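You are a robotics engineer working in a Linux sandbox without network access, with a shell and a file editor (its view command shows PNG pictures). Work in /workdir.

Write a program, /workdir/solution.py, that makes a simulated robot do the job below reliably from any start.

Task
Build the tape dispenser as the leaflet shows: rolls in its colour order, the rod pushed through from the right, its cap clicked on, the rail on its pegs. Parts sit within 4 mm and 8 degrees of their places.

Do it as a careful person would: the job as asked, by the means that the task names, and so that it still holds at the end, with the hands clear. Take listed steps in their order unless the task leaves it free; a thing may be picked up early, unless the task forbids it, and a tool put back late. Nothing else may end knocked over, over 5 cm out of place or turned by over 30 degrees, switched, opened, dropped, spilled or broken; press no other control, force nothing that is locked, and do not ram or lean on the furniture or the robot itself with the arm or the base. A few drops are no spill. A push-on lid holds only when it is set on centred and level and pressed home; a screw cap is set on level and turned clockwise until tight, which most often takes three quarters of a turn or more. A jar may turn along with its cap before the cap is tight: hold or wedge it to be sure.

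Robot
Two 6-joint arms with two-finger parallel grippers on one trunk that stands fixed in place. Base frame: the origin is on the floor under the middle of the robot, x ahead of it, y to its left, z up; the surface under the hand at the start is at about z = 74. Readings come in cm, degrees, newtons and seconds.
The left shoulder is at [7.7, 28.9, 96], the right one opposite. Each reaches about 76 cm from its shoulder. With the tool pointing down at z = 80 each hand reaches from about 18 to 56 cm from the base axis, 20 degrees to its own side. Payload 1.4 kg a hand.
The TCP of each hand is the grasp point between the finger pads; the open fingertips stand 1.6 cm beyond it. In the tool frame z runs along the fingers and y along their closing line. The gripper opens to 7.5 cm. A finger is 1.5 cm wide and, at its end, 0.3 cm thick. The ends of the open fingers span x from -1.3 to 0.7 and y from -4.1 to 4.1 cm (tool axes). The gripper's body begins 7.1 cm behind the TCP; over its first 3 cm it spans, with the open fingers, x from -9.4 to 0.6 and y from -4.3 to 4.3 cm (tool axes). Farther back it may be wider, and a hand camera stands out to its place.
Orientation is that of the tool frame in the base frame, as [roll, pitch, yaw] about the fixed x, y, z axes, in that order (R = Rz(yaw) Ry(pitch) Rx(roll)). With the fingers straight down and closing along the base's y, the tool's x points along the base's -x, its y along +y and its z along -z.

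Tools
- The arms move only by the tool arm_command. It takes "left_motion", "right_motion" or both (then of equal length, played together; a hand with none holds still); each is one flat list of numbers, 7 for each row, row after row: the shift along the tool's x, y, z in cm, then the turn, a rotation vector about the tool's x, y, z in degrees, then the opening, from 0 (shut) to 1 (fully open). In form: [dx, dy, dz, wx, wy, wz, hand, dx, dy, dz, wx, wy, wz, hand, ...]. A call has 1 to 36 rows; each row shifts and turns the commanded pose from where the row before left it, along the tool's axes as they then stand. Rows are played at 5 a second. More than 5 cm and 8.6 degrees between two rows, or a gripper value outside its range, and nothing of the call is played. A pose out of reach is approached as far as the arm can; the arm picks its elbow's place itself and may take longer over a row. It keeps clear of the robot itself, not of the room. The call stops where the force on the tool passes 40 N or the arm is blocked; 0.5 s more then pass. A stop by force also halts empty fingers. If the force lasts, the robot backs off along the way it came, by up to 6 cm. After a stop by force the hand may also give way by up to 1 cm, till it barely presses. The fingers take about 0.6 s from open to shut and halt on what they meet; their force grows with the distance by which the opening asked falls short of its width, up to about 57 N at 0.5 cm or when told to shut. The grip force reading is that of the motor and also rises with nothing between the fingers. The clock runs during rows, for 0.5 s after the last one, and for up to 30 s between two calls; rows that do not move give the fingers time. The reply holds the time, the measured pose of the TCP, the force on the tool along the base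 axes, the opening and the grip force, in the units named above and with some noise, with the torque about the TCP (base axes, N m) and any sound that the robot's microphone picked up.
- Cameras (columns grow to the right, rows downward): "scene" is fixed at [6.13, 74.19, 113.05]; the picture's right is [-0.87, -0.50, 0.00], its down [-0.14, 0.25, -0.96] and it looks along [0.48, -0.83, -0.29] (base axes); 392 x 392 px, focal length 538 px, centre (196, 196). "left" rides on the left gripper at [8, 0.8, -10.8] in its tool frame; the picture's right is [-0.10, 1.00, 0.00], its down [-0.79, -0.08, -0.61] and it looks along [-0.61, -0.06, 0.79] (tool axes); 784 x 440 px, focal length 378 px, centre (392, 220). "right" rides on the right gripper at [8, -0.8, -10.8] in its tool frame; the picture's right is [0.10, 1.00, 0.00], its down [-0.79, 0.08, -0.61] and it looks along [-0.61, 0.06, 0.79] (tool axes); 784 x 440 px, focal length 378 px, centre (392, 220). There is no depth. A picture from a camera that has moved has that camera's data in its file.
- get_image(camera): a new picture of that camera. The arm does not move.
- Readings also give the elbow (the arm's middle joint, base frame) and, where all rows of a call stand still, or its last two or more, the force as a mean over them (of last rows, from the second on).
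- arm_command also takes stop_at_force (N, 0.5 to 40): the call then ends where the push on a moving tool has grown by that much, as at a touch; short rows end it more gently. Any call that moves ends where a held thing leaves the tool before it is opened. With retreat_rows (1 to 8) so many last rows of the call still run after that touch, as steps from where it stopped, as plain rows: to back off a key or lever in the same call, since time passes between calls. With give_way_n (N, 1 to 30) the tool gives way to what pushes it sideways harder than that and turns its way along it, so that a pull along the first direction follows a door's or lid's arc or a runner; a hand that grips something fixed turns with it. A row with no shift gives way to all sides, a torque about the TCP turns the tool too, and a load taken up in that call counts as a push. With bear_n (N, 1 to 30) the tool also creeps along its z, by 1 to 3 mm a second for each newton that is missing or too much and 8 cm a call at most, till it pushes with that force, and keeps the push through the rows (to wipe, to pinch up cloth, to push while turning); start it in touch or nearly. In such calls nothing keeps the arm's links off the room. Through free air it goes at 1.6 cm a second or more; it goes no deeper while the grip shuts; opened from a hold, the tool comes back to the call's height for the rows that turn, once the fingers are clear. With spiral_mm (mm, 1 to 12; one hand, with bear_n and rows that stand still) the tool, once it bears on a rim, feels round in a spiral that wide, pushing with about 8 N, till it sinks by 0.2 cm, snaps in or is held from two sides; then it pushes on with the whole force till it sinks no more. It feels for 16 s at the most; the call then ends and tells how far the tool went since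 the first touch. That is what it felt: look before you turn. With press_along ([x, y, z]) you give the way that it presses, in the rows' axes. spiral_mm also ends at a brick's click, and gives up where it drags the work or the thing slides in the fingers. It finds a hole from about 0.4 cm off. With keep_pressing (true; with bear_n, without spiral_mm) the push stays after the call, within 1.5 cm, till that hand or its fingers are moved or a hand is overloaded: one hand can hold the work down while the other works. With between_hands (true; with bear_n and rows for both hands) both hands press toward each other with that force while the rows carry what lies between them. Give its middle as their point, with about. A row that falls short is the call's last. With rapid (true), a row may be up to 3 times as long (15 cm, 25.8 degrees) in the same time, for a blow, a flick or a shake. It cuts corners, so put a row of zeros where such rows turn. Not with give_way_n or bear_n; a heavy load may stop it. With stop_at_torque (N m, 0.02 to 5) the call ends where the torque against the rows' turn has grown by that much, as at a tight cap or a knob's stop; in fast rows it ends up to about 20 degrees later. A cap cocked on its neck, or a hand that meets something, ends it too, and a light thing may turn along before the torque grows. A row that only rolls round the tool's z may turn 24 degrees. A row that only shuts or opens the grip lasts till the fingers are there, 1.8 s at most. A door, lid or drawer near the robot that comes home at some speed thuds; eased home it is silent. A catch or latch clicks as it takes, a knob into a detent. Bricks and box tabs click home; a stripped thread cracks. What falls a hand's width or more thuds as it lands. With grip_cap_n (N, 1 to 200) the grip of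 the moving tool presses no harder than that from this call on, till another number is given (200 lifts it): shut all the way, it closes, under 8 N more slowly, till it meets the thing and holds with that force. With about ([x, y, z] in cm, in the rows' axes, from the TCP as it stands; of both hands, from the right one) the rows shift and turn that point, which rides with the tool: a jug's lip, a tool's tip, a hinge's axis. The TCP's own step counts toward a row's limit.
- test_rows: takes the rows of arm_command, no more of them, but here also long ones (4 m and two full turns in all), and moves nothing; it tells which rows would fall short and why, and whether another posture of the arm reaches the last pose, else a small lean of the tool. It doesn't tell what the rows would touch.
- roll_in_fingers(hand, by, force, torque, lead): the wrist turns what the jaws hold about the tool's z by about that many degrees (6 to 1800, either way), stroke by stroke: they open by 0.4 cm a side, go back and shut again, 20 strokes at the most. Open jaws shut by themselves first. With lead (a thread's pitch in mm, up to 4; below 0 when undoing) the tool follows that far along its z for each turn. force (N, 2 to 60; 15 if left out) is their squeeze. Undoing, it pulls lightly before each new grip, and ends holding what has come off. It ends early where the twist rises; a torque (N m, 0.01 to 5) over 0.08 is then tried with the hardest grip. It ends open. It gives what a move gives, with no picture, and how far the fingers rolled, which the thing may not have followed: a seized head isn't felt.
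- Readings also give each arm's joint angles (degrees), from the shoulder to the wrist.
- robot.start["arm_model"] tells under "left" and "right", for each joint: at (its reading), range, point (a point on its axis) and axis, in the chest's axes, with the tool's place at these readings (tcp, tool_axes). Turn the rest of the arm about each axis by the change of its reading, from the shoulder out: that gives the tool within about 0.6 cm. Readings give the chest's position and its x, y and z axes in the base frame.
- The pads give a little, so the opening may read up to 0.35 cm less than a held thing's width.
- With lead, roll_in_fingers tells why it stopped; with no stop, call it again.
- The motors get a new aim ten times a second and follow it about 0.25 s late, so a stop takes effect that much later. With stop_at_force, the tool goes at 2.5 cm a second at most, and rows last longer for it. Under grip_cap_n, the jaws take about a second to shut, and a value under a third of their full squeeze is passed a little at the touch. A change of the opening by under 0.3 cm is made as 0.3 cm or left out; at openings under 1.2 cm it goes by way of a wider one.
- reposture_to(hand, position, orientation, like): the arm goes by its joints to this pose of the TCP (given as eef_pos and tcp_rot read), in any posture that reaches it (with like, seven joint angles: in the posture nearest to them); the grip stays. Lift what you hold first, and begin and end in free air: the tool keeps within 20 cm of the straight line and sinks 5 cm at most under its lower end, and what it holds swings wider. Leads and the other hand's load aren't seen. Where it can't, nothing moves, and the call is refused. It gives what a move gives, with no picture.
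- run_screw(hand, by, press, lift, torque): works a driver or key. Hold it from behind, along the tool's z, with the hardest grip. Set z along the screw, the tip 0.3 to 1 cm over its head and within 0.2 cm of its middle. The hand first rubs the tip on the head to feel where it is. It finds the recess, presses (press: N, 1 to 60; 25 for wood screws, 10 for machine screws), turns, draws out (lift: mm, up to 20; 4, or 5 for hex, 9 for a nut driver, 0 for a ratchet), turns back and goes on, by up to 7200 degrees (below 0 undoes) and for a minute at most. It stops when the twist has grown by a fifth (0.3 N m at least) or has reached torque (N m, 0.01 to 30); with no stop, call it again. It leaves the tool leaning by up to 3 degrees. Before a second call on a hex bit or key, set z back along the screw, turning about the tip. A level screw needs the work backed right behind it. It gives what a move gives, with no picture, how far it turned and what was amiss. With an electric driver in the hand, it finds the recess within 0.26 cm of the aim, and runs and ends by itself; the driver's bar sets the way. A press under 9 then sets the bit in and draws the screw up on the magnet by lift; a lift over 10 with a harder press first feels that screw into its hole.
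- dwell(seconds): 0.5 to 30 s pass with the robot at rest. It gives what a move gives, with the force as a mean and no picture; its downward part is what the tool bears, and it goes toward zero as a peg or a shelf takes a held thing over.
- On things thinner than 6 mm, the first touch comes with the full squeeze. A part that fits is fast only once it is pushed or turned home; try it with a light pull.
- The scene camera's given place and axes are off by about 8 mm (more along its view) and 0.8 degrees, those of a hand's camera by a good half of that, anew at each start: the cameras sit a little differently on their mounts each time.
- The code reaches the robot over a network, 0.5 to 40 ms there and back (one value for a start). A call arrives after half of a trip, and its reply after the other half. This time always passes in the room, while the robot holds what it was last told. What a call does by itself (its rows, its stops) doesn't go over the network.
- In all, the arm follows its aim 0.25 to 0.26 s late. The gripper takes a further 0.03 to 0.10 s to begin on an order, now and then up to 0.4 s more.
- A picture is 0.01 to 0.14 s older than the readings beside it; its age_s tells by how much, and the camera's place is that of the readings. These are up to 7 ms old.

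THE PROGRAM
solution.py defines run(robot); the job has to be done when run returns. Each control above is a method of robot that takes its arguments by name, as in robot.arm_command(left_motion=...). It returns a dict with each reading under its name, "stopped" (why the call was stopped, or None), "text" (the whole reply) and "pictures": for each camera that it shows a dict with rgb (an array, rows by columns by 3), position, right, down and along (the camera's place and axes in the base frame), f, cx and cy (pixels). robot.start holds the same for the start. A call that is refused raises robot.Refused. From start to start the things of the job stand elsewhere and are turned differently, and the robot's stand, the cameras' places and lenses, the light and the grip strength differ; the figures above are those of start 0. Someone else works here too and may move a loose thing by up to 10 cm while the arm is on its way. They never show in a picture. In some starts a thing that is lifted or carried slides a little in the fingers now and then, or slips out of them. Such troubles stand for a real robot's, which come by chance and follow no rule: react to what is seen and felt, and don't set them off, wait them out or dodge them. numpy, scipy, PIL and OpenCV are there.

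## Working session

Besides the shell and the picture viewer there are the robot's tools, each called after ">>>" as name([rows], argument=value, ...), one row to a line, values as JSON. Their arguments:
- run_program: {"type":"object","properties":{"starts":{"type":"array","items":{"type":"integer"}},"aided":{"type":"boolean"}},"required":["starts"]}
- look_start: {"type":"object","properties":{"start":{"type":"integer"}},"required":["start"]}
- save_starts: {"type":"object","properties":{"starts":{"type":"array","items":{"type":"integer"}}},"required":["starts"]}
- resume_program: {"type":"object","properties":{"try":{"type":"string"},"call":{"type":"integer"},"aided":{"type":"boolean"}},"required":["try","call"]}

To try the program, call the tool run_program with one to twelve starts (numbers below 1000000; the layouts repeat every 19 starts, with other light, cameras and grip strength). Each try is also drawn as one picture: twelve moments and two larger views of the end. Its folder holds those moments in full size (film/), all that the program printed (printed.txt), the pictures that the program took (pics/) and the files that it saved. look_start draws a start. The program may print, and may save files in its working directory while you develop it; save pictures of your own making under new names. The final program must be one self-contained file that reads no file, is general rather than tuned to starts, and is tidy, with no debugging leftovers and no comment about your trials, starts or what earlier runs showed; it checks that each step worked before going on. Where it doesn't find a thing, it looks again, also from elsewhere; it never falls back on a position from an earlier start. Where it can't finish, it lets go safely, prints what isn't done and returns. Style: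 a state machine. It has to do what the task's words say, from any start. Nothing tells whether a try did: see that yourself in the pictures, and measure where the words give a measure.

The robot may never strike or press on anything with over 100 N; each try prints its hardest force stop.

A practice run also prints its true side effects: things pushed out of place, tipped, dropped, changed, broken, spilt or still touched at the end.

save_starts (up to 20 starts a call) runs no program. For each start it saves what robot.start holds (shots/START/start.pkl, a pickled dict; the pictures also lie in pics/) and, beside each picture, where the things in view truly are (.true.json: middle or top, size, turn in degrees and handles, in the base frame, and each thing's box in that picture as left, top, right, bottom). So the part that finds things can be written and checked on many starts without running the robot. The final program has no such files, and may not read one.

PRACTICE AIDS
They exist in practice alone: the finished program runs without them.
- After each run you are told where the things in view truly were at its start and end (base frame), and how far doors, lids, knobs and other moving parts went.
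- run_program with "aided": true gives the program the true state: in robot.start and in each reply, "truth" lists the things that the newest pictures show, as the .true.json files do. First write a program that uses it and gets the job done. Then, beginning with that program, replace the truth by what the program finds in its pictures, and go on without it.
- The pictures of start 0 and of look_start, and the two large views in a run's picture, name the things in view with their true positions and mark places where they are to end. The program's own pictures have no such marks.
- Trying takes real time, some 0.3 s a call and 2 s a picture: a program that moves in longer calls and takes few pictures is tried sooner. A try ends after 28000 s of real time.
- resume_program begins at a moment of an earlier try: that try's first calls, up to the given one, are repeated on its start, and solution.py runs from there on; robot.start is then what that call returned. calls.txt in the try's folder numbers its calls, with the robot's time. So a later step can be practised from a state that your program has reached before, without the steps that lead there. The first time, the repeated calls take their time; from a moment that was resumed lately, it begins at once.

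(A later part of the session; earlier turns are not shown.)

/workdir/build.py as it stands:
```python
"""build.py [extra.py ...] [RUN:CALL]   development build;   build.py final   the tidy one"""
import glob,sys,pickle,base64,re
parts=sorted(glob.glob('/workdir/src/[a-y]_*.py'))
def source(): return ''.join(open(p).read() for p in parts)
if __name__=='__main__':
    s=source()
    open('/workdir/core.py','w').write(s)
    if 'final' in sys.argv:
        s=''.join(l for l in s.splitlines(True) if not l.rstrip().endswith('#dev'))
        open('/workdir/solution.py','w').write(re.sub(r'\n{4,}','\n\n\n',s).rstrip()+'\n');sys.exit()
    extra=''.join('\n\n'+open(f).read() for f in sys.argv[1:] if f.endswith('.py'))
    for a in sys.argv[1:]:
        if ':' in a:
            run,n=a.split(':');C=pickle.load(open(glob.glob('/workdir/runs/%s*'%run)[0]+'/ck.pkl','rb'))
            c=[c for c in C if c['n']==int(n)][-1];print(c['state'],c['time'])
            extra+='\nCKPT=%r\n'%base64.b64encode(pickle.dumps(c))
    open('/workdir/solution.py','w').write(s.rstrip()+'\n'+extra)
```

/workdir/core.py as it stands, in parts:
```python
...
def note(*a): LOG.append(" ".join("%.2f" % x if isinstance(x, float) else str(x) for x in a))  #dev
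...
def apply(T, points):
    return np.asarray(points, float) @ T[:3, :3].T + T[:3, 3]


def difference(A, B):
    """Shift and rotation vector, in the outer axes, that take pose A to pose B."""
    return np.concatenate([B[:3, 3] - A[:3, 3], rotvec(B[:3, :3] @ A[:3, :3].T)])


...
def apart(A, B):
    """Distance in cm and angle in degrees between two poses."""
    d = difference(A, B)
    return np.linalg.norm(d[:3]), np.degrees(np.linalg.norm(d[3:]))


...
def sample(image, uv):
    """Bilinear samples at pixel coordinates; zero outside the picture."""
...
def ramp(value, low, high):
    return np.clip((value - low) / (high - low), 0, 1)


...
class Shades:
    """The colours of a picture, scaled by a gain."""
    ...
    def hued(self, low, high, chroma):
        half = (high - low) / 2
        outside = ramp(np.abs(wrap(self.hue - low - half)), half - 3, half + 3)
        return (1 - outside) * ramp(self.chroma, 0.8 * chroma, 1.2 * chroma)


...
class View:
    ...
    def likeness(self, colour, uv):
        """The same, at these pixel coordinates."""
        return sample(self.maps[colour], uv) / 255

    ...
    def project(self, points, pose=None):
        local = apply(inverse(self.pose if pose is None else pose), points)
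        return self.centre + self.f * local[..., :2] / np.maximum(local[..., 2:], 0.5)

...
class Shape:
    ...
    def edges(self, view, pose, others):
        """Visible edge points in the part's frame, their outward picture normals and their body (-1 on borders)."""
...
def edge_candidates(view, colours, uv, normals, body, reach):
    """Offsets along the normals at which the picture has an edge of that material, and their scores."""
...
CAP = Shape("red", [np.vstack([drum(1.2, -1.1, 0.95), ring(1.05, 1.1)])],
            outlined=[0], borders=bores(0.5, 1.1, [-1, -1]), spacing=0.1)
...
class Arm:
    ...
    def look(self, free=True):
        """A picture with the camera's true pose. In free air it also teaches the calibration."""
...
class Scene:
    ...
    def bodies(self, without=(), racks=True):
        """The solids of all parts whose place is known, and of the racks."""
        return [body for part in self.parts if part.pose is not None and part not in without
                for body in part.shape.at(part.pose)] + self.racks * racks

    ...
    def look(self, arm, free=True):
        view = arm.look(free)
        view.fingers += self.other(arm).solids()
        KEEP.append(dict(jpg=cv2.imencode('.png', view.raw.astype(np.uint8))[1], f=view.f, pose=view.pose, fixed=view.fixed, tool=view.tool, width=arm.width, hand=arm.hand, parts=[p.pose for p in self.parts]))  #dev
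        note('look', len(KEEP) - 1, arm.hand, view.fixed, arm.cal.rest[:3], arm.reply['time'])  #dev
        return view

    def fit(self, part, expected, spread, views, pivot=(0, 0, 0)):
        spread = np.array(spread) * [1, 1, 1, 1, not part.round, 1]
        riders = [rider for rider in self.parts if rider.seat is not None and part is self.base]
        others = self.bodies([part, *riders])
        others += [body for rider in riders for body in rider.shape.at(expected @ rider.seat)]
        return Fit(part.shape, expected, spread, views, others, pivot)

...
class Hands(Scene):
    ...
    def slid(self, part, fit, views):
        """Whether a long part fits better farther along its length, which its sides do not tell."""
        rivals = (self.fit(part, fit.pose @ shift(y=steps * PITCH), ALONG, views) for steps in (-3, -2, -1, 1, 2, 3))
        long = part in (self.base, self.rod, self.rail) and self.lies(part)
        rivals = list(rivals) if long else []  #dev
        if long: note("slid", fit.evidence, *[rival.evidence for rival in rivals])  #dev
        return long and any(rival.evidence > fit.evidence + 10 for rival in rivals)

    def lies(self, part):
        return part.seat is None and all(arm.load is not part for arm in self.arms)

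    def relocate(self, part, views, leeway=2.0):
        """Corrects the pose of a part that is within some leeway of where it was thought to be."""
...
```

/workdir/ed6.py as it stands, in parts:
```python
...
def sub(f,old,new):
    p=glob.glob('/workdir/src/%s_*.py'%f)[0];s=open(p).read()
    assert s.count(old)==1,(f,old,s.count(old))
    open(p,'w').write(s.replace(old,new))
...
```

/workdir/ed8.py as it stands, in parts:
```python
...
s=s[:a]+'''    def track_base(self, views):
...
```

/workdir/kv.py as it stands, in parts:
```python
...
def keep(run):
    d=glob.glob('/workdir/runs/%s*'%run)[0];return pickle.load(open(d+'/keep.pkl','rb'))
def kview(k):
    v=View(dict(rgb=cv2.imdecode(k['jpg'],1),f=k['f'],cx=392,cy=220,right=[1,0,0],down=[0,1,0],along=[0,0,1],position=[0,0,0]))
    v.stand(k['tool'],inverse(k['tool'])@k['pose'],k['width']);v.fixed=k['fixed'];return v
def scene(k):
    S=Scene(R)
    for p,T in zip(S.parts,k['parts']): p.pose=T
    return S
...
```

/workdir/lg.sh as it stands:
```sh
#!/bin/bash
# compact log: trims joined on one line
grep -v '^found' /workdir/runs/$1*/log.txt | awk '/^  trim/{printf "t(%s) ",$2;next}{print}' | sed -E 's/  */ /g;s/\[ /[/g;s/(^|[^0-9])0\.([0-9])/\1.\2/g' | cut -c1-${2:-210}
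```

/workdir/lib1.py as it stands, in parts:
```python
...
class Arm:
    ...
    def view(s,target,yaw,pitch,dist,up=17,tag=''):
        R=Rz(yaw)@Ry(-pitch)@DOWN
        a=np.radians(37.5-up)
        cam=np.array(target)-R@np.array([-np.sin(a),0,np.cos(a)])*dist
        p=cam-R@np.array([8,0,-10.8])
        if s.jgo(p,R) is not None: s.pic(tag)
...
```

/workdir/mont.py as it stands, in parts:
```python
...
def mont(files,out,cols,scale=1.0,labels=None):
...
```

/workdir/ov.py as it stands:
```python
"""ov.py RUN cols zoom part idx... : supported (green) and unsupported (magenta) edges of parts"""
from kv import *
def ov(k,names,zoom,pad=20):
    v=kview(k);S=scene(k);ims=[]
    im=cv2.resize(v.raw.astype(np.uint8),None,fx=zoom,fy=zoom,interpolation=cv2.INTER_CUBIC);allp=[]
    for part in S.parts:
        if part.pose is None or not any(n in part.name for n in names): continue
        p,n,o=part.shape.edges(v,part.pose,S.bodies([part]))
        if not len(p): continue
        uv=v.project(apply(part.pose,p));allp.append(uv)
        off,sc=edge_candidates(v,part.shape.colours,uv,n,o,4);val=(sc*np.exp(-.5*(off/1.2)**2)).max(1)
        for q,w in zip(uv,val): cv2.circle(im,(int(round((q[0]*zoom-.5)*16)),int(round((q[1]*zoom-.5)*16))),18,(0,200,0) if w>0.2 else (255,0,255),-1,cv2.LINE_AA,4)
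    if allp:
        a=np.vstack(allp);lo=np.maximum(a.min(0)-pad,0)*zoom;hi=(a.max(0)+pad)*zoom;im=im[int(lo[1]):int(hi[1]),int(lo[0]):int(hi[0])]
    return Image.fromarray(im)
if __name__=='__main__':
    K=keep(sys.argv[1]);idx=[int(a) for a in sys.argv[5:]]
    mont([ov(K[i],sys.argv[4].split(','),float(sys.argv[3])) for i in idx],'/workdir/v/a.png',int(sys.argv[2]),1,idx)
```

```bash
cd /workdir && cat src/f_arm.py
```

```text
# ---------------------------------------------------------------- one arm

FRICTION = np.array([0.23, 0.65, 0.56, 0.35, 0.43, 0.45])   # degrees by which each joint trails its aim
STIFFNESS = np.array([80.0, 80, 80, 11, 10, 10])            # N m per radian
FLEX = 0.022                                                 # cm for each newton that the motors do not see
HELD_UP = 6.0                                                # degrees of lag that no load explains
PLAY = 0.15
BOARD_GUESS = (36.0, 0.0, 74.8)


def tool_axes(yaw=0.0, pitch=0.0, roll=0.0):
    """Fingers down with the camera on the near side, then leaned forward, sideways and turned."""
    return spin(Z, yaw) @ spin(X, roll) @ spin(Y, 180 - pitch)


def eased(count):
    return (1 - np.cos(np.pi * np.arange(1, count + 1) / count)) / 2


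class Lag:
    """By how many degrees each joint trails its aim: a bias from loads, and friction against its motion."""

    SCATTER = np.array([0.05] * 3 + [0.0027] * 3)   # of the tool, from one stop to the next

    def __init__(self):
        self.bias, self.friction = np.zeros(6), FRICTION.copy()
        self.cov = np.diag(np.repeat([0.5, 0.12], 6)) ** 2

    def at(self, lead):
        return self.bias + self.friction * lead

    def lead(self, lag):
        return np.clip((lag - self.bias) / self.friction, -1, 1)

    def doubt(self, bias, friction=0.0):
        self.cov = self.cov + np.diag(np.repeat([bias, friction], 6)) ** 2

    def learn(self, lead, lag, jacobian):
        """Takes in the lag of the joints that were sliding when a move ended."""
        spread = np.linalg.pinv(jacobian) * self.SCATTER
        scatter, sliding = spread @ spread.T, np.abs(lead) == 1
        self.cov[:6, :6] += 0.2 * scatter
        H = np.c_[np.eye(6), np.diag(lead)][sliding]
        noise = (scatter + 0.002 * np.eye(6))[sliding][:, sliding]
        gain = self.cov @ H.T @ np.linalg.inv(H @ self.cov @ H.T + noise)
        step = gain @ (lag - self.at(lead))[sliding]
        self.bias = self.bias + step[:6]
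        self.friction = np.clip(self.friction + step[6:], 0.3 * FRICTION, 2.5 * FRICTION)
        self.cov = self.cov - gain @ H @ self.cov


def send(paths, **options):
    """Plays joint aims and openings on one arm or both; tells why the motion was cut short, if it was."""
    arms = list(paths)
    for first in range(0, len(paths[arms[0]]), 36):
        pieces = {arm: path[first:first + 36] for arm, path in paths.items()}
        reply = arms[0].robot.arm_command(**{arm.hand + "_motion": arm.rows(pieces[arm]) for arm in arms}, **options)
        for arm in arms:
            arm.aim, arm.opening = pieces[arm][-1]
            arm.read(reply)
        for arm in arms: TRACE.append(dict(hand=arm.hand, aims=np.array([p[0] for p in paths[arm][first:first + 36]]), q=arm.q, bias=np.c_[arm.lag.bias, arm.lag.friction], f=reply[arm.hand + "_wrist_force"], t=reply[arm.hand + "_ft_torque"], load=arm.load and arm.load.name, time=reply["time"], text=reply["text"], J=arm.kin.jacobian(arm.q)))  #dev
        if reply["stopped"] or "short" in reply["text"]:
            note("STOP", reply["stopped"], reply["text"][:200])  #dev
            for arm in arms:
                arm.resync()
            return reply["stopped"] or "fell short"
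    return None


class Arm:
    """A hand with its camera. Poses are the true ones, in the board's frame."""

    def __init__(self, robot, hand):
        self.robot, self.hand, self.side = robot, hand, 1 if hand == "left" else -1
        self.kin = Kinematics(robot.start, hand)
        self.cal = Calibration(self.kin, BOARD_GUESS)
        self.q, self.slack, self.lag = None, np.zeros(6), Lag()
        self.mount, self.gain = None, 1.0
        self.load, self.hold, self.grasp, self.origin = None, None, None, None
        self.read(robot.start)
        self.aim, self.opening = self.q, min(self.width, OPEN)

    def read(self, reply):
        roll, pitch, yaw = reply[self.hand + "_tcp_rot"]
        self.reading = shift(*reply[self.hand + "_eef_pos"]) @ spin(Z, yaw) @ spin(Y, pitch) @ spin(X, roll)
        rounded, q = np.array(reply[self.hand + "_joint angles"])[JOINTS], self.kin.inverse(self.reading)
        q = rounded if q is None or np.abs(q - rounded).max() > 3 else q
        if self.q is not None:
            self.slack = np.clip(self.slack + (q - self.q) / PLAY, -1, 1)
        self.q, self.reply, self.width = q, reply, reply[self.hand + "_gripper_width"]

    def resync(self):
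        self.aim = self.q + self.lag.at(0)
        self.lag.doubt(0.5)

    @property
    def pose(self):
        return self.cal.pose(self.q, self.slack)

    def joints(self, pose):
        """Motor angles for a pose, or None if it is not well within reach."""
        q = self.cal.joints(pose)
        if q is None or q[2] < 18 or (q < self.kin.limits[:, 0] + 3).any() or (q > self.kin.limits[:, 1] - 3).any():
            return None
        return q

    def strain(self, q):
        """How awkward a posture is: 0 when easy, about 1 near a limit."""
        room = np.minimum(q - self.kin.limits[:, 0], self.kin.limits[:, 1] - q)
        return (np.maximum(1 - room / 20, 0) ** 2).sum() + max((55 - q[2]) / 37, 0) ** 2

    def solids(self, q=None, width=None):
        """The hand and the forearm."""
        q = self.q if q is None else q
        tool, points, axes = self.kin.chain(q)
        along = unit(points[3] - points[2])
        forearm = inverse(tool) @ frame(np.array([along, axes[2], cross(along, axes[2])]).T, points[3])
        pose = self.cal.pose(q, self.slack)
        return hand_solids(pose, self.width if width is None else width) + [(FOREARM, pose @ forearm)]

    def rows(self, path):
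        numbers, before = [], self.aim
        for aim, opening in path:
            step = inverse(self.kin.forward(before)) @ self.kin.forward(aim)
            numbers += [*step[:3, 3], *np.degrees(rotvec(step[:3, :3])), min(max(opening / OPEN, 0), 1)]
            before = aim
        return [float(n) for n in numbers]

    def play(self, aims, opening=None, **options):
        opening = self.opening if opening is None else opening
        return send({self: [(aim, opening) for aim in aims]}, **options)

    def relax(self):
        """Takes the aim back to where the arm is, so that it presses on nothing."""
        way = self.q + self.lag.at(0) - self.aim
        self.play([self.aim + s * way for s in np.linspace(0, 1, int(np.abs(way).sum() / 7) + 2)[1:]])

    def led(self, path):
        """Aims that run ahead of a joint path by as much as each joint trails, and the joints' last directions."""
        lead, aims = self.lag.lead(self.aim - self.q), []
        for before, q in zip([self.q, *path], path):
            lead = np.clip(lead + (q - before) / 0.08, -1, 1)
            aims.append(q + self.lag.at(lead))
        return aims, lead

    def follow(self, path, opening=None, free=True, **options):
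        """Moves along a joint path and comes to rest. A move in free air teaches the lag."""
        start, (aims, lead) = self.q, self.led(path)
        stopped = self.play(aims + aims[-1:], opening, **options)
        way = np.abs(self.q - start).max()
        self.lag.doubt(min(0.01 + 0.015 * way, 0.4), min(0.005 + 0.003 * way, 0.06))
        if free and not stopped:
            if np.abs(self.aim - self.q).max() > HELD_UP:
                self.relax()
                raise Trouble("the %s hand has met something on its way" % self.hand)
            driven = ((path[-1] - np.array([start, *path])) * lead).max(0) > 0.7
            self.lag.learn(lead * driven, self.aim - self.q, self.kin.jacobian(self.q))
            if not self.load and np.abs(self.lag.bias).max() > 2.5:   # more than any sag: a stop has put the aim off
                self.aim, self.lag.bias = self.aim - self.lag.bias, np.zeros(6)
        return stopped

    def swing(self, *goals, opening=None, speed=16.0):
        """Moves every joint evenly to its goal, from one posture to the next."""
        path = []
        for start, goal in zip((self.q, *goals), goals):
            poses = [self.kin.forward(start + s * (goal - start)) for s in np.linspace(0, 1, 7)]
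            far, angle = 6 * np.max([apart(a, b) for a, b in zip(poses, poses[1:])], axis=0)
            path += [start + s * (goal - start) for s in eased(int(np.pi / 2 * max(far * 5 / speed, angle / 7)) + 2)]
        return self.follow(path, opening)

    def through(self, poses):
        """The joint path through poses, of which the first is about the present one."""
        path = [self.cal.joints(pose, self.slack) for pose in poses]
        if any(q is None for q in path):
            raise Trouble("a move is out of reach")
        return [q + (self.q - path[0]) * s for q, s in zip(path, np.linspace(1, 0, len(path)))][1:]

    def line(self, goal, speed=4.0, opening=None, **options):
        return self.follow(self.through([self.pose, *between(self.pose, goal, speed)]), opening, **options)

    def reach(self, goal, tolerance):
        """Goes straight to a pose in free air, again if a load makes the hand fall short of it."""
        for _ in range(4):
            if apart(self.pose, goal)[0] > tolerance:
                self.line(goal)

    def arrive(self, goal, way=-1.5 * Z):
        """Comes to a pose along a way, with a run-up for every joint: only that makes the stop repeatable."""
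        start, end = (self.cal.joints(pose) for pose in (shift(*-way) @ goal, goal))
        if start is None or end is None:
            raise Trouble("a move is out of reach")
        side = np.where(end - start > -0.2, 1, -1)
        run, end = side * np.maximum(np.abs(end - start), 1.0), self.cal.joints(goal, side)
        back = end - run - self.q
        path = [self.q + s * back for s in eased(int(np.abs(back).max() / 2) + 2)]
        return self.follow(path + [end - s * run for s in np.linspace(1, 0, 5)])

    def grip(self, opening, force=200):
        self.play([self.aim], opening, grip_cap_n=force)

    def picture(self):
        view = View(self.robot.get_image(camera=self.hand)["pictures"][self.hand], self.gain)
        self.gain = view.gain
        if self.mount is None:
            self.find_mount(view)
        return view

    def find_mount(self, view):
        """Where the camera truly sits on the hand, from the outline of the open fingers."""
        view.pose = inverse(self.reading) @ view.given
        fit = Fit(finger_outline(self.width), np.eye(4), [0.45] * 3 + [0.4] * 3, [view])
        if fit.support > 0.8:
            self.mount = inverse(fit.pose) @ view.pose

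    def look(self, free=True):
        """A picture with the camera's true pose. In free air it also teaches the calibration."""
        view, back = self.picture(), inverse(self.mount)
        view.stand(self.pose, self.mount, self.width)
        fix = grid_fix(view, view.pose)
        if fix is not None:
            fix = self.whole_cells(view, fix)
        if fix is not None:
            view.stand(fix @ back, self.mount, self.width)
            view.fixed = True
            if free:
                self.cal.learn(self.q, self.slack, view.tool)
            self.cal.pin(self.q, self.slack, view.tool)
        return view

    def whole_cells(self, view, fix):
        """Settles which grid cells are in view, by the calibration and by the board's rims."""
        cells = [None, None]
        for _ in range(2 if self.cal.anchor is not None else 0):
            steps = [range(-2, 3) if cell is None else [cell] for cell in cells]
            options = [shift(GRID * i, GRID * j) @ fix for i, j in itertools.product(*steps)]
            misfit = self.cal.misfit(self.q, self.slack, [T @ inverse(self.mount) for T in options])
            best, second = np.sort([*misfit, np.inf])[:2]
            if best < self.cal.GATE and second > 2 * best + 10:
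                return options[misfit.argmin()]
            cells = edge_cells(view, fix)
        cells = edge_cells(view, fix)
        return None if None in cells else shift(GRID * cells[0], GRID * cells[1]) @ fix


class Push:
    """A hand that bears along a line through a point of its tool, with the give of its joints made up for."""

    def __init__(self, arm, origin, point, way):
        self.arm, self.origin, self.point, self.way = arm, origin, np.asarray(point, float), way
        self.force, self.trim = 0.0, np.zeros(6)

    @property
    def depth(self):
        """How far the hand has come beyond its origin."""
        return self.way @ (apply(self.arm.pose, self.point) - apply(self.origin, self.point)) - FLEX * self.force

    def posture(self, depth):
        q = self.arm.cal.joints(shift(*(depth + FLEX * self.force) * self.way) @ self.origin, self.arm.slack)
        if q is None:
            raise Trouble("a push is out of reach")
        return q

    def give(self, q):
        """The degrees by which each joint gives under one newton."""
        way = self.way @ self.arm.cal.robot[:3, :3]
        lever = self.arm.kin.forward(q)[:3, :3] @ self.point
        return np.degrees(np.degrees(np.r_[way, cross(lever, way)] @ self.arm.kin.jacobian(q)) / 100 / STIFFNESS)

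    def path(self, depth):
        """Rows toward a depth, which also take out what the hand is off its line."""
        arm, q = self.arm, self.posture(depth)
        self.trim = 0.8 * self.trim + 0.6 * (self.posture(self.depth) - arm.q)
        goal = q + arm.lag.at(0) + self.force * self.give(q) + self.trim
        return [(arm.aim + s * (goal - arm.aim), arm.opening) for s in (1 / 3, 2 / 3, 1)]


class Weight(Push):
    """A push that holds a thing down; how deep the hand is tells nothing about the work."""

    depth = 0.0


class Press:
    """One hand drives along its line while the other, if there is one, stands its ground against it."""

    def __init__(self, driver, anvil=None, balance=0.0):
        self.driver, self.anvil, self.balance = driver, anvil, balance
        self.snapped, self.force, self.short = False, 0.0, 0.0

    @property
    def backed(self):
        return self.anvil.depth if self.anvil else 0.0

    def step(self, depth):
        paths = {self.driver.arm: self.driver.path(depth)}
        if self.anvil:
            self.anvil.force = self.driver.force + self.balance
            paths[self.anvil.arm] = self.anvil.path(0)
        stopped, leeway = send(paths), 4 + self.driver.force / 4
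        self.balance = np.clip(self.balance - 1.6 * self.backed, -leeway, leeway)
        self.snapped |= any(sound in self.driver.arm.reply["text"] for sound in ("snap", "click"))
        note("  vice %.1f %.1f  %.2f %.2f" % (self.driver.force, self.balance, self.driver.depth, self.backed), *[(difference(shift(*p.depth * p.way) @ p.origin, p.arm.pose) * [1, 1, 1, 57, 57, 57])[[0, 2, 3, 5]] for p in (self.driver, self.anvil) if p], self.driver.arm.reply[self.driver.arm.hand + "_wrist_force"], "SNAP" * self.snapped)  #dev
        if stopped:
            self.driver.force = self.balance = 0.0
        return stopped

    def close(self, depth, rate, most, known=0.0):
        """Presses on to a depth, a snap or the most force, then eases off; keeps that force and the shortfall.

        The force grows by up to that rate in each step in which the hand falls behind, and faster
        while it is under one that is known to be needed.
        """
        driver = self.driver
        for _ in range(100):
            before = driver.depth
            if self.step(min(before + 0.8, depth + 0.3 - self.backed)):
                break
            if driver.depth + self.backed > depth or self.snapped or driver.force > most:
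                break
            gain = max(rate, (known - driver.force) / 2)
            driver.force = max(driver.force + gain * max(1 - (driver.depth - before) / 0.6, -1.5), 0)
        reached, balance = driver.depth, self.balance
        self.force, self.short = driver.force, depth - reached - self.backed
        note("pressed %d steps %.1f N short %.2f" % (_, self.force, self.short), self.snapped)  #dev
        tru(driver.arm, "end")  #dev
        for share in np.linspace(1, 0, int(self.force / 5) + 2)[1:]:
            driver.force, self.balance = share * self.force, share * balance
            if self.step(reached):
                break
        for push in filter(None, (driver, self.anvil)):
            push.arm.lag.doubt(0.5)
```

```bash
cd /workdir && ./lg.sh 082_start116 170 | grep -a -A45 TROUBLE | grep -a "cap" | head; python3 - <<'E'
from kv import *
K=keep('082_start116')
for i,k in enumerate(K):
    pass
print(len(K))
E
python3 ov.py 082_start116 2 4 cap 103 114 115
```

```text
TROUBLE set_cap the cap is not where it was
relocate cap [.02 .11 -.13 0. 0. .48] .91 645
== set_cap call 519 t 968.40
chose cap left .28 .20
relocate cap [-.01 .04 0. 0. 0. .34] .51 116
136
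```

View /workdir/v/a.png

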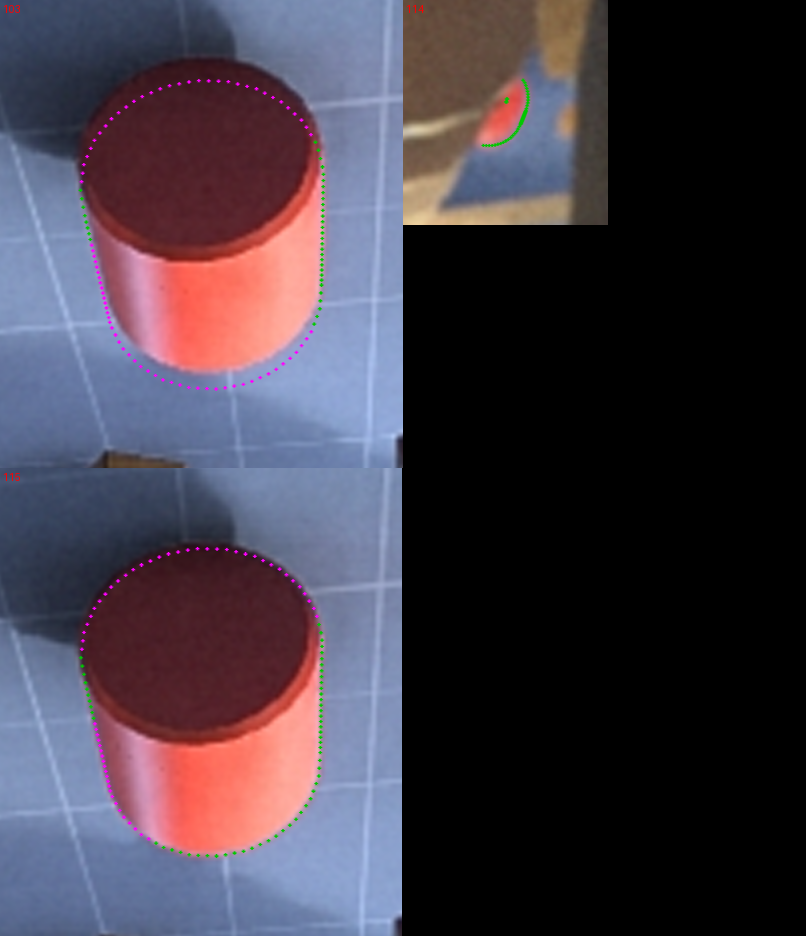

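```bash
cd /workdir && cat src/c_view.py | head -150; cat t79.py | head -40
```

```text
# ---------------------------------------------------------------- pictures

GRID = 2.0
BOARD = np.array([17.0, 43.0])
MAT_COLOUR = np.array([101.0, 120.0, 158.0])


def ground(points):
    """The level of the board, or of the table round it, under these points."""
    return -0.8 * (np.abs(points[..., :2]) > BOARD + 0.5).any(-1)


def sample(image, uv):
    """Bilinear samples at pixel coordinates; zero outside the picture."""
    points = (uv.reshape(-1, 2) - 0.5).clip(-9999, 9999).astype(np.float32)
    padded = np.zeros((-(-max(len(points), 1) // 1000) * 1000, 2), np.float32)
    padded[:len(points)] = points
    out = cv2.remap(image, padded.reshape(-1, 1000, 2), None, cv2.INTER_LINEAR, borderValue=0)
    channels = image.shape[2:]
    return out.reshape((-1,) + channels)[:len(points)].reshape(uv.shape[:-1] + channels).astype(np.float32)


def ramp(value, low, high):
    return np.clip((value - low) / (high - low), 0, 1)


def square(size):
    return np.ones((size, size), np.uint8)


def band(value, low, high, soft):
    return ramp(value, low - soft, low + soft) * (1 - ramp(value, high - soft, high + soft))


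def mat_gain(raw, otherwise):
    """The factors that give the mat about its standard colour, or those given if too little of it shows."""
    small = cv2.GaussianBlur(raw.astype(np.float32), (0, 0), 2)[::4, ::4].reshape(-1, 3) + 1
    r, g, b = small.T
    mat = (b > 1.18 * r) & (b > 1.08 * g) & (g > 0.97 * r) & (g < 1.5 * r) & (b > 20)
    if mat.any():
        blueness = np.log(b / r)
        mat &= (blueness > 0.63 * np.percentile(blueness[mat], 75)) & (b > 0.5 * np.percentile(b[mat], 85))
    if mat.sum() < 300:
        return otherwise
    gain = (MAT_COLOUR + 1) / np.median(small[mat], axis=0)
    return np.float32(gain[1] * (gain / gain[1]) ** 0.6)


class Shades:
    """The colours of a picture, scaled by a gain."""

    def __init__(self, raw, gain):
        self.raw = raw.astype(np.float32)
        r, g, b = cv2.split(np.log(cv2.GaussianBlur(self.raw * gain, (0, 0), 1.0) + 8))
        self.warm, self.tint, self.light = r - b, r + b - 2 * g, g - float(np.log(MAT_COLOUR[1] + 8))
        self.hue, self.chroma = np.degrees(np.arctan2(self.tint, self.warm)), np.hypot(self.tint, self.warm)

    def hued(self, low, high, chroma):
        half = (high - low) / 2
        outside = ramp(np.abs(wrap(self.hue - low - half)), half - 3, half + 3)
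        return (1 - outside) * ramp(self.chroma, 0.8 * chroma, 1.2 * chroma)


COLOURS = {
    "mat": lambda s: s.hued(143, 179, 0.24) * (1 - ramp(s.chroma, 0.6, 0.7)) * ramp(s.light, -1.3, -1.0),
    "white": lambda s: band(s.warm, -0.17, 0.24, 0.05) * band(s.tint, -0.17, 0.14, 0.04) * ramp(s.light, -0.6, -0.3),
    "steel": lambda s: band(s.warm, -0.2, 0.4, 0.05) * band(s.tint, -0.17, 0.14, 0.04) * ramp(s.light, -0.6, -0.3),
    "wood": lambda s: np.maximum(s.hued(-22, 20, 0.25), s.hued(-50, 20, 0.13) * ramp(s.raw[..., 0], 240, 250)),
    "table": lambda s: ramp(s.warm, -0.1, 0.1),
    "glare": lambda s: ramp(s.light, 0.3, 0.5) * (1 - ramp(s.chroma, 0.15, 0.3)),
    "dark": lambda s: band(s.warm, -0.33, 0.33, 0.05) * (1 - ramp(s.light, 0.0, 0.25)),
    "red": lambda s: s.hued(26, 56, 0.42),
    "pink": lambda s: s.hued(56, 93, 0.17),
    "purple": lambda s: s.hued(95, 136, 0.24),
    "blue": lambda s: np.maximum(s.hued(180, 228, 0.2), s.hued(162, 200, 0.62)),
    "green": lambda s: s.hued(234, 292, 0.22),
    "yellow": lambda s: s.hued(298, 338, 0.2),
}


class View:
    """One picture of a hand camera, with the camera's pose and the fingers in front of it."""

    def __init__(self, picture, gain=1.0):
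        self.raw = np.ascontiguousarray(np.asarray(picture["rgb"])[..., :3], np.uint8)
        self.f, self.centre = picture["f"], np.array([picture["cx"], picture["cy"]])
        self.size = np.array(self.raw.shape[1::-1])
        self.given = frame(square_up(np.array([picture[k] for k in ("right", "down", "along")]).T), picture["position"])
        self.pose, self.fixed, self.fingers, self.tool = None, False, [], None
        self.gain, self.uncovered = mat_gain(self.raw, gain), None
        shades = Shades(self.raw, self.gain)
        self.maps = {colour: (255 * rule(shades) + 0.5).astype(np.uint8) for colour, rule in COLOURS.items()}

    def stand(self, tool, mount, width):
        """Sets the pose of the hand that took the picture."""
        self.tool, self.pose = tool, tool @ mount
        self.fingers = finger_solids(tool, width) + [(PALM, tool)]

    def map(self, colour):
        """How much each pixel looks like that material, from 0 to 1."""
        return self.maps[colour].astype(np.float32) / 255

    def likeness(self, colour, uv):
        """The same, at these pixel coordinates."""
        return sample(self.maps[colour], uv) / 255

    def rays(self, uv):
        return np.c_[(uv - self.centre) / self.f, np.ones(len(uv))]

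    def project(self, points, pose=None):
        local = apply(inverse(self.pose if pose is None else pose), points)
        return self.centre + self.f * local[..., :2] / np.maximum(local[..., 2:], 0.5)

    def inside(self, uv, border=2):
        return ((uv > border) & (uv < self.size - border)).all(-1)

    def onto(self, uv, z, pose=None):
        """Where the sight lines of these pixels meet the level z."""
        pose = self.pose if pose is None else pose
        rays = self.rays(uv) @ pose[:3, :3].T
        return pose[:3, 3] + rays * ((z - pose[2, 3]) / np.minimum(rays[:, 2], -1e-3))[:, None]

    def clear(self):
        """The pixels that the hands do not cover."""
        if self.uncovered is None:
            mask = np.ones(self.raw.shape[:2], np.uint8)
            for solid, T in self.fingers:
                points = apply(T, solid.points)
                if apply(inverse(self.pose), points)[:, 2].max() > 2:
                    cv2.fillConvexPoly(mask, cv2.convexHull(self.project(points).clip(-9999, 9999).astype(np.int32)), 0)
            self.uncovered = cv2.erode(mask, square(11))
        return self.uncovered

    def hidden(self, points, others=(), margin=0.12, fingers=True):
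        """Which points lie behind the fingers or behind one of the (solid, pose) pairs."""
        eye, out = self.pose[:3, 3], np.zeros(len(points), bool)
        rays = points - eye
        rays = rays / np.linalg.norm(rays, axis=1, keepdims=True)
        for solid, T in itertools.chain(self.fingers if fingers else (), others):
            middle = apply(T, solid.centre) - eye
            close = middle @ middle - np.maximum(rays @ middle, 0) ** 2 < (solid.radius + 3 * abs(margin)) ** 2
            if close.any():
                back = inverse(T)
                out[close] |= solid.blocks(apply(back, eye), apply(back, points[close]), margin)
        return out


def grid_points(view):
    """Sub-pixel points on the mat's thin bright lines, with the lines' normals."""
    mat = cv2.morphologyEx((view.map("mat") > 0.5).astype(np.uint8), cv2.MORPH_CLOSE, square(3))
import glob,re,numpy as np,collections
D=collections.defaultdict(list)
for f in glob.glob('runs/0[5-7]*/log.txt'):
    L=open(f).read().split('\n');st=''
    for i,l in enumerate(L):
        if l.startswith('=='): st=l.split()[1]
        if l.startswith('relocate'):
            n=[float(x) for x in re.findall(r'-?\d+\.?\d*(?:e-?\d+)?',l)]
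            name=l.split('[')[0].split()[-1]
            kind='survey' if st=='survey' else 'down' if any(x.startswith('down') for x in L[i-3:i]) else 'seize'
            D[name,kind].append((np.linalg.norm(n[:3]),np.linalg.norm(n[3:6]),n[6],n[7],f[5:-8],st))
for k,v in sorted(D.items()):
    a=np.array([x[:4] for x in v]);ok=a[:,2]>=0.5
    print(k,len(v),'far',np.percentile(a[ok,0],[50,95,99]).round(2),'ang',np.percentile(a[ok,1],[50,95,99]).round(1),'sup',np.percentile(a[ok,2],[1,5,50]).round(2))
    odd=[x for x in v if x[2]>=0.5 and (x[0]>0.5 or (x[2]<0.8 and k[0] in('base','rail')))]
    print('     ',' '.join('%s:%.1f/%.2f'%(x[4].replace('_start','-'),x[0],x[2]) for x in odd[:14]),len(odd))
```

```bash
cd /workdir && grep -a "^relocate\|^hold\|^seated\|^final" runs/08[2]_*/log.txt runs/07[78]_*/log.txt | python3 -c "
import sys,re,collections
import numpy as np
rows=collections.defaultdict(list)
for l in sys.stdin:
    m=re.match(r'runs/(\w+)/log.txt:(\w+) ?([a-z ]*) \[(.*)\] (\S+) (\d+)',l)
    if m and int(m[6])>=25:
        rows[m[2],m[3].split()[-1] if m[3] else ''].append((float(m[5]),m[1][-3:],int(m[6])))
for k,r in sorted(rows.items()):
    r.sort();print(k,len(r),' '.join('%.2f/%s/%d'%x for x in r[:9]))
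"
```

```text
('final', 'cap') 125 0.64/123/58 0.64/123/59 0.64/123/59 0.65/334/55 0.68/334/50 0.71/123/52 0.75/334/48 0.91/117/57 0.96/117/57
('final', 'divider') 750 0.49/314/55 0.59/314/54 0.62/123/89 0.62/314/105 0.64/281/99 0.65/120/78 0.66/123/86 0.67/123/99 0.68/100/100
('final', 'rail') 37 0.92/118/99 0.94/104/93 0.94/108/107 0.94/114/84 0.95/100/84 0.95/102/103 0.95/112/85 0.96/101/96 0.96/105/95
('final', 'rod') 22 0.72/314/25 0.72/334/25 0.74/119/27 0.81/285/27 0.88/121/26 0.92/123/25 0.92/333/26 1.00/103/27 1.00/104/29
('final', 'roll') 568 0.33/281/55 0.43/t90/49 0.45/281/49 0.47/108/49 0.51/108/51 0.54/281/54 0.55/101/49 0.56/t90/43 0.56/t90/50
('hold', '') 1295 0.65/114/55 0.67/114/54 0.67/114/70 0.67/309/55 0.69/107/68 0.69/274/154 0.73/100/59 0.74/112/61 0.74/113/61
('relocate', 'base') 97 0.21/112/2292 0.24/112/221 0.27/263/2611 0.32/263/196 0.56/110/211 0.61/110/221 0.67/110/217 0.89/103/1437 0.89/123/217
('relocate', 'cap') 54 0.49/116/116 0.51/116/116 0.61/309/426 0.70/281/116 0.75/105/91 0.79/104/91 0.80/112/91 0.80/114/91 0.80/238/91
('relocate', 'divider') 218 0.63/334/145 0.67/118/145 0.68/111/145 0.68/263/145 0.70/114/145 0.70/117/145 0.71/102/145 0.72/100/145 0.72/105/145
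('relocate', 'rail') 81 0.55/105/106 0.81/281/661 0.86/112/736 0.88/116/727 0.88/238/102 0.89/115/674 0.90/115/674 0.91/112/111 0.91/115/671
('relocate', 'rod') 141 0.67/333/57 0.70/281/216 0.77/116/217 0.77/238/180 0.78/t90/184 0.80/120/223 0.81/114/183 0.81/123/184 0.82/109/182
('relocate', 'roll') 198 0.55/115/146 0.55/115/146 0.62/115/146 0.62/115/146 0.64/115/146 0.65/115/814 0.66/115/146 0.68/115/800 0.69/115/775
('seated', 'divider') 198 0.84/100/141 0.84/100/141 0.84/113/140 0.84/113/141 0.84/123/140 0.84/309/141 0.85/100/140 0.85/111/142 0.85/123/140
('seated', 'rail') 32 0.69/119/129 0.72/103/127 0.75/114/118 0.76/274/177 0.77/107/166 0.80/263/182 0.82/105/136 0.83/100/167 0.84/281/187
('seated', 'roll') 164 0.58/281/36 0.82/103/89 0.89/285/56 0.90/314/89 0.91/112/56 0.91/119/89 0.91/123/56 0.92/334/89 0.93/106/89
```

```bash
cd /workdir && cat > t80.py <<'E'
from kv import *
K=keep('082_start116');k=K[115];v=kview(k);S=scene(k)
p,n,o=CAP.edges(v,S.cap.pose,S.bodies([S.cap]))
uv=v.project(apply(S.cap.pose,p))
sh=Shades(v.raw,v.gain);print(v.gain)
off,sc=edge_candidates(v,CAP.colours,uv,n,o,4);val=(sc*np.exp(-.5*(off/1.2)**2)).max(1)
for i in range(0,len(uv),5):
    a=(uv[i]-3.5*n[i])[None];b=(uv[i]+3.5*n[i])[None]
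    print(i,uv[i].round(0),round(float(val[i]),2),sample(v.raw,a)[0].round(),sample(v.raw,b)[0].round(),'hue',sample(sh.hue,a).round(),'chr',sample(sh.chroma,a).round(2),'red',v.likeness('red',a).round(2),'glare',v.likeness('glare',a).round(2))
E
python3 t80.py
```

```text
[0.92 0.93 0.95]
0 [426. 101.] 0.65 [126.  47.  50.] [114. 126. 159.] hue [52.] chr [1.25] red [0.98] glare [0.]
5 [425. 109.] 0.91 [200.  73.  65.] [123. 136. 171.] hue [42.] chr [1.21] red [1.] glare [0.]
10 [425. 116.] 0.89 [254. 151. 142.] [132. 143. 182.] hue [41.] chr [0.69] red [1.] glare [0.]
15 [425. 123.] 0.89 [255. 161. 153.] [133. 145. 185.] hue [41.] chr [0.6] red [1.] glare [0.]
20 [425. 129.] 0.88 [255. 163. 153.] [135. 149. 188.] hue [40.] chr [0.6] red [1.] glare [0.]
25 [423. 139.] 0.86 [255. 168. 157.] [141. 154. 195.] hue [39.] chr [0.55] red [1.] glare [0.]
30 [417. 148.] 0.83 [253. 163. 151.] [142. 158. 203.] hue [37.] chr [0.57] red [1.] glare [0.]
35 [408. 153.] 0.88 [254. 143. 126.] [138. 156. 199.] hue [36.] chr [0.76] red [1.] glare [0.]
40 [397. 155.] 0.93 [254. 115. 100.] [109. 127. 168.] hue [38.] chr [1.04] red [1.] glare [0.]
45 [386. 153.] 0.8 [243. 114. 124.] [ 99. 115. 158.] hue [53.] chr [0.97] red [0.9] glare [0.]
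50 [377. 147.] 0.12 [188. 123. 153.] [125. 147. 188.] hue [74.] chr [0.64] red [0.] glare [0.]
55 [373. 139.] 0.14 [155.  84. 102.] [129. 149. 189.] hue [65.] chr [0.81] red [0.] glare [0.]
60 [371. 133.] 0.14 [159.  83.  98.] [126. 144. 185.] hue [62.] chr [0.85] red [0.] glare [0.]
65 [370. 126.] 0.14 [151.  77.  92.] [126. 146. 183.] hue [62.] chr [0.86] red [0.] glare [0.]
70 [368. 119.] 0.62 [124.  55.  61.] [123. 142. 178.] hue [55.] chr [1.01] red [0.7] glare [0.]
75 [366. 112.] 0.56 [86. 34. 40.] [110. 125. 161.] hue [56.] chr [1.09] red [0.57] glare [0.]
80 [366. 101.] 0.14 [71. 29. 36.] [45. 52. 71.] hue [58.] chr [1.09] red [0.15] glare [0.]
85 [370.  92.] 0.16 [68. 27. 33.] [36. 40. 53.] hue [59.] chr [1.09] red [0.08] glare [0.]
90 [378.  84.] 0.04 [62. 24. 32.] [38. 41. 55.] hue [60.] chr [1.08] red [0.] glare [0.]
95 [390.  79.] 0.07 [55. 21. 27.] [34. 38. 50.] hue [60.] chr [1.08] red [0.] glare [0.]
100 [402.  79.] 0.08 [58. 23. 31.] [45. 49. 64.] hue [62.] chr [1.09] red [0.] glare [0.]
105 [413.  82.] 0.11 [70. 32. 38.] [ 95. 106. 134.] hue [60.] chr [0.98] red [0.] glare [0.]
110 [421.  90.] 0.14 [75. 35. 43.] [111. 118. 147.] hue [62.] chr [0.98] red [0.] glare [0.]
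115 [425.  99.] 0.77 [109.  37.  43.] [115. 126. 158.] hue [53.] chr [1.23] red [0.89] glare [0.]
```

```bash
cd /workdir && python3 - <<'E'
from ed6 import sub
sub('c','''    "red": lambda s: s.hued(26, 56, 0.42),''','''    "red": lambda s: np.maximum(s.hued(26, 56, 0.42), s.hued(26, 68, 0.7) * (1 - ramp(s.light, -1.0, -0.7))),''')
sub('i','''            self.relocate(part, [self.look(arm)], 0.7 if self.lies(part) else 2.5)
''','''            view = self.look(arm)
            self.relocate(part, [view], 0.7 if view.fixed and self.lies(part) else 2.5)
''')
E
python3 build.py xdev.py 082_start115:289; cat dbg.py | head -30; cat > t81.py <<'E'
from kv import *
from ov import ov
K=keep('082_start115');ims=[]
for i in (79,90,101):
    k=K[i];v=kview(k);S=scene(k);part=S.rolls[0]
    for sp in [(0.4,0.05,0.4,1,0,1),(0.6,0.3,0.6,2,0,2)]:
        f=S.fit(part,k['parts'][1],sp,[v]);print(i,sp,difference(k['parts'][1],f.pose).round(2),f.support,f.count)
        k2=dict(k);k2['parts']=list(k['parts']);k2['parts'][1]=f.pose;ims.append(ov(k2,['pink'],3))
mont(ims,'/workdir/v/a.png',3,1,range(6))
E
python3 t81.py; python3 t80.py | tail -9
```

```text
set_roll 603.4
from core import *
from PIL import Image
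from mont import mont
import pickle,json
np.set_printoptions(precision=2,suppress=True,linewidth=200)
def rpy(a): return (spin(Z,a[2])@spin(Y,a[1])@spin(X,a[0]))[:3,:3]
def overlay(view,items,zoom=2,crop=None,others=(),pad=25):
    im=cv2.resize(view.raw.astype(np.uint8),None,fx=zoom,fy=zoom,interpolation=cv2.INTER_CUBIC)
    allp=[]
    for shape,pose in items:
        p,n,o=shape.edges(view,pose,others)
        if not len(p): continue
        uv=view.project(apply(pose,p));allp.append(uv)
        off,sc=edge_candidates(view,shape.colours,uv,n,o,4)
        val=(sc*np.exp(-.5*(off/1.2)**2)).max(1)
        for q,w in zip(uv,val):
            cv2.circle(im,(int(round((q[0]*zoom-.5)*16)),int(round((q[1]*zoom-.5)*16))),20,(0,255,0) if w>0.2 else (255,0,255),-1,cv2.LINE_AA,4)
    if crop is True and allp:
        a=np.vstack(allp);lo=np.maximum(a.min(0)-pad,0);hi=a.max(0)+pad;crop=(*lo,*hi)
    if crop is not None and crop is not True:
        x0,y0,x1,y1=[int(c*zoom) for c in crop];im=im[y0:y1,x0:x1]
    return Image.fromarray(im)
def finger_shape(width,outer,inner,tip):
    b=[]
    for s in (1,-1):
        o=np.array(outer)*[1,s,1]+[0,s*width/2,0];i=np.array(inner)*[1,s,1]+[0,s*width/2,0];t=np.array(tip)*[1,s,1]+[0,s*width/2,0]
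        b+= [(o[::-s],X),(i[::s],-s*Y),(t[::s],X)]
    return Shape('dark',[box((0,.1),(0,.1),(-30,-29))],borders=b,spacing=0.15)
79 (0.4, 0.05, 0.4, 1, 0, 1) [-0.78  0.21 -0.1   0.01 -0.   -0.  ] 0.6301369863013698 146
79 (0.6, 0.3, 0.6, 2, 0, 2) [-0.48  0.13 -0.24  0.02 -0.04 -0.  ] 0.7123287671232876 146
90 (0.4, 0.05, 0.4, 1, 0, 1) [-0.74  0.32 -0.08  0.01 -0.01 -0.  ] 0.6438356164383562 146
90 (0.6, 0.3, 0.6, 2, 0, 2) [-0.42  0.23 -0.23  0.02 -0.05 -0.  ] 0.7328767123287672 146
101 (0.4, 0.05, 0.4, 1, 0, 1) [-0.77  0.44 -0.09  0.01  0.   -0.  ] 0.5616438356164384 146
101 (0.6, 0.3, 0.6, 2, 0, 2) [-0.47  0.35 -0.24  0.03 -0.01 -0.  ] 0.6232876712328768 146
75 [366. 112.] 0.96 [86. 34. 40.] [110. 125. 161.] hue [56.] chr [1.09] red [1.] glare [0.]
80 [366. 101.] 0.67 [71. 29. 36.] [45. 52. 71.] hue [58.] chr [1.09] red [1.] glare [0.]
85 [370.  92.] 0.78 [68. 27. 33.] [36. 40. 53.] hue [59.] chr [1.09] red [1.] glare [0.]
90 [378.  84.] 0.28 [62. 24. 32.] [38. 41. 55.] hue [60.] chr [1.08] red [1.] glare [0.]
95 [390.  79.] 0.38 [55. 21. 27.] [34. 38. 50.] hue [60.] chr [1.08] red [1.] glare [0.]
100 [402.  79.] 0.54 [58. 23. 31.] [45. 49. 64.] hue [62.] chr [1.09] red [1.] glare [0.]
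105 [413.  82.] 0.74 [70. 32. 38.] [ 95. 106. 134.] hue [60.] chr [0.98] red [1.] glare [0.]
110 [421.  90.] 0.96 [75. 35. 43.] [111. 118. 147.] hue [62.] chr [0.98] red [1.] glare [0.]
115 [425.  99.] 0.83 [109.  37.  43.] [115. 126. 158.] hue [53.] chr [1.23] red [0.99] glare [0.]
```

View /workdir/v/a.png

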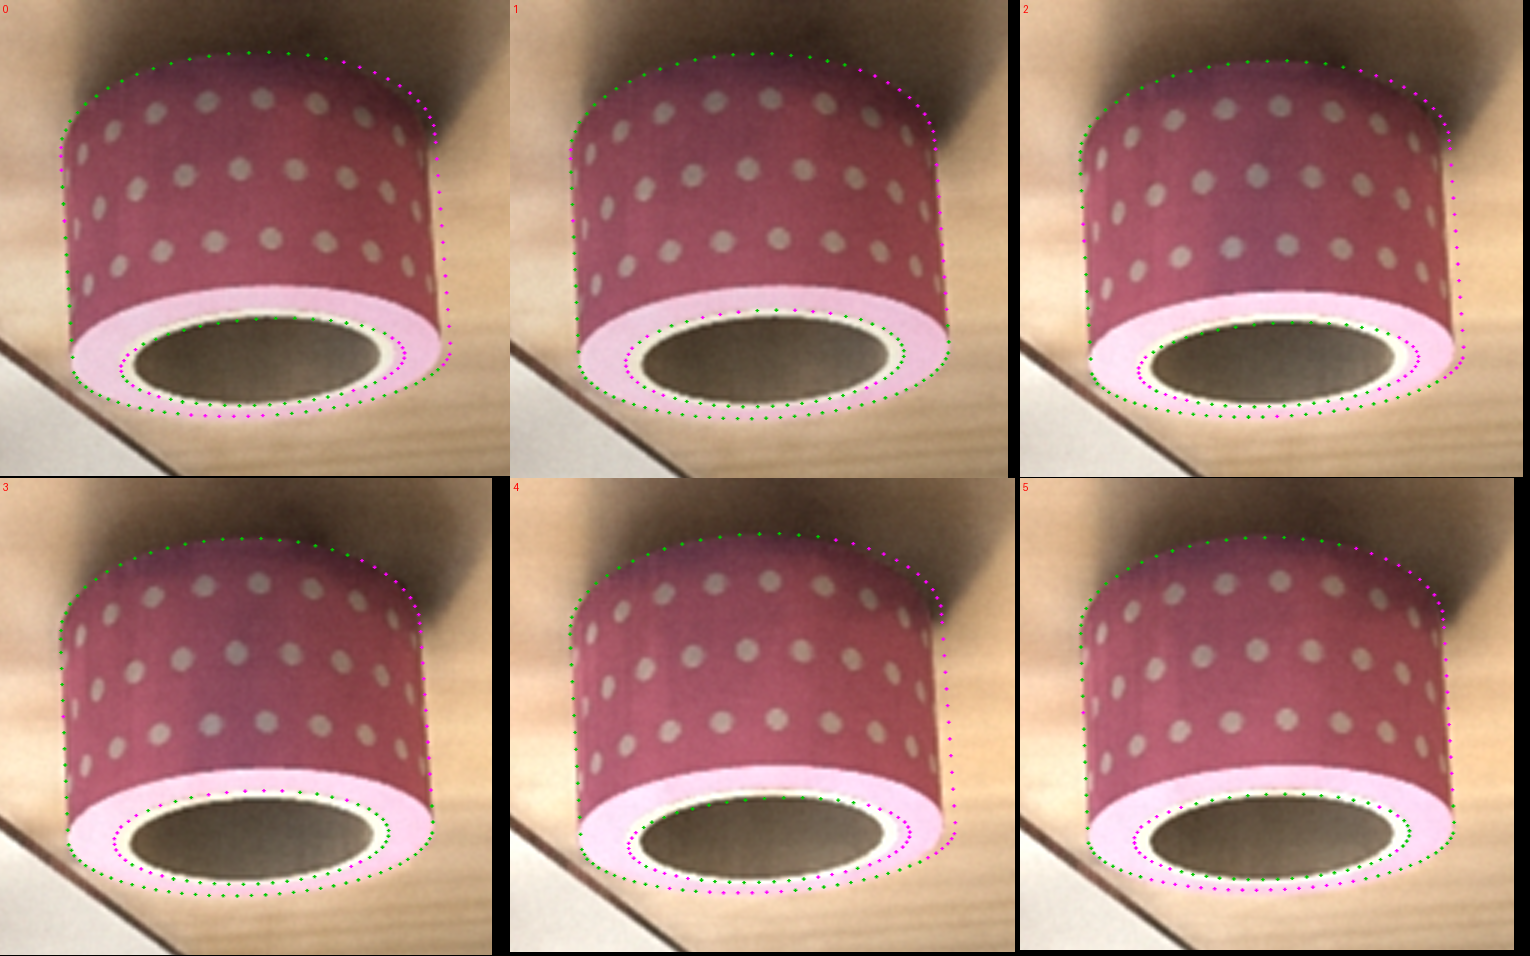

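```bash
cd /workdir && grep -a -h -A1 "^look.*False" runs/08[2]_*/log.txt runs/07[78]_*/log.txt | grep -av "^look\|^--" | cut -d' ' -f1,2 | cut -c1-14 | sed 's/[0-9.[-]*$//' | sort | uniq -c; python3 - <<'E'
from ed6 import sub
sub('i','''        fit = self.fit(part, part.pose, part.spread, views)
        note("relocate"''','''        adrift = not any(view.fixed for view in views)
        fit = self.fit(part, part.pose, np.hypot(part.spread, ADRIFT if adrift else 0), views)
        note("relocate"''')
sub('i','''        if fit.support < 0.5 or apart(part.pose, fit.pose)[0] > leeway or self.slid(part, fit, views):''','''        if fit.support < 0.5 or apart(part.pose, fit.pose)[0] > leeway + adrift or self.slid(part, fit, views):''')
sub('i','''            view = self.look(arm)
            self.relocate(part, [view], 0.7 if view.fixed and self.lies(part) else 2.5)
''','''            self.relocate(part, [self.look(arm)], 0.7 if self.lies(part) else 2.5)
''')
sub('e','''SEATED = (0.1, 0.2, 0.1, 1.5, 1, 0.5)                        # any other part that is in its place
''','''SEATED = (0.1, 0.2, 0.1, 1.5, 1, 0.5)                        # any other part that is in its place
ADRIFT = (0.35, 0.35, 0.35, 1, 1, 1)                         # on top of that, in a picture that lacks the mat's grid
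''')
E
python3 build.py xdev.py 082_start115:289
```

```text
     34 leaflet 
      2 relocate base
      6 relocate pink
set_roll 603.4
```

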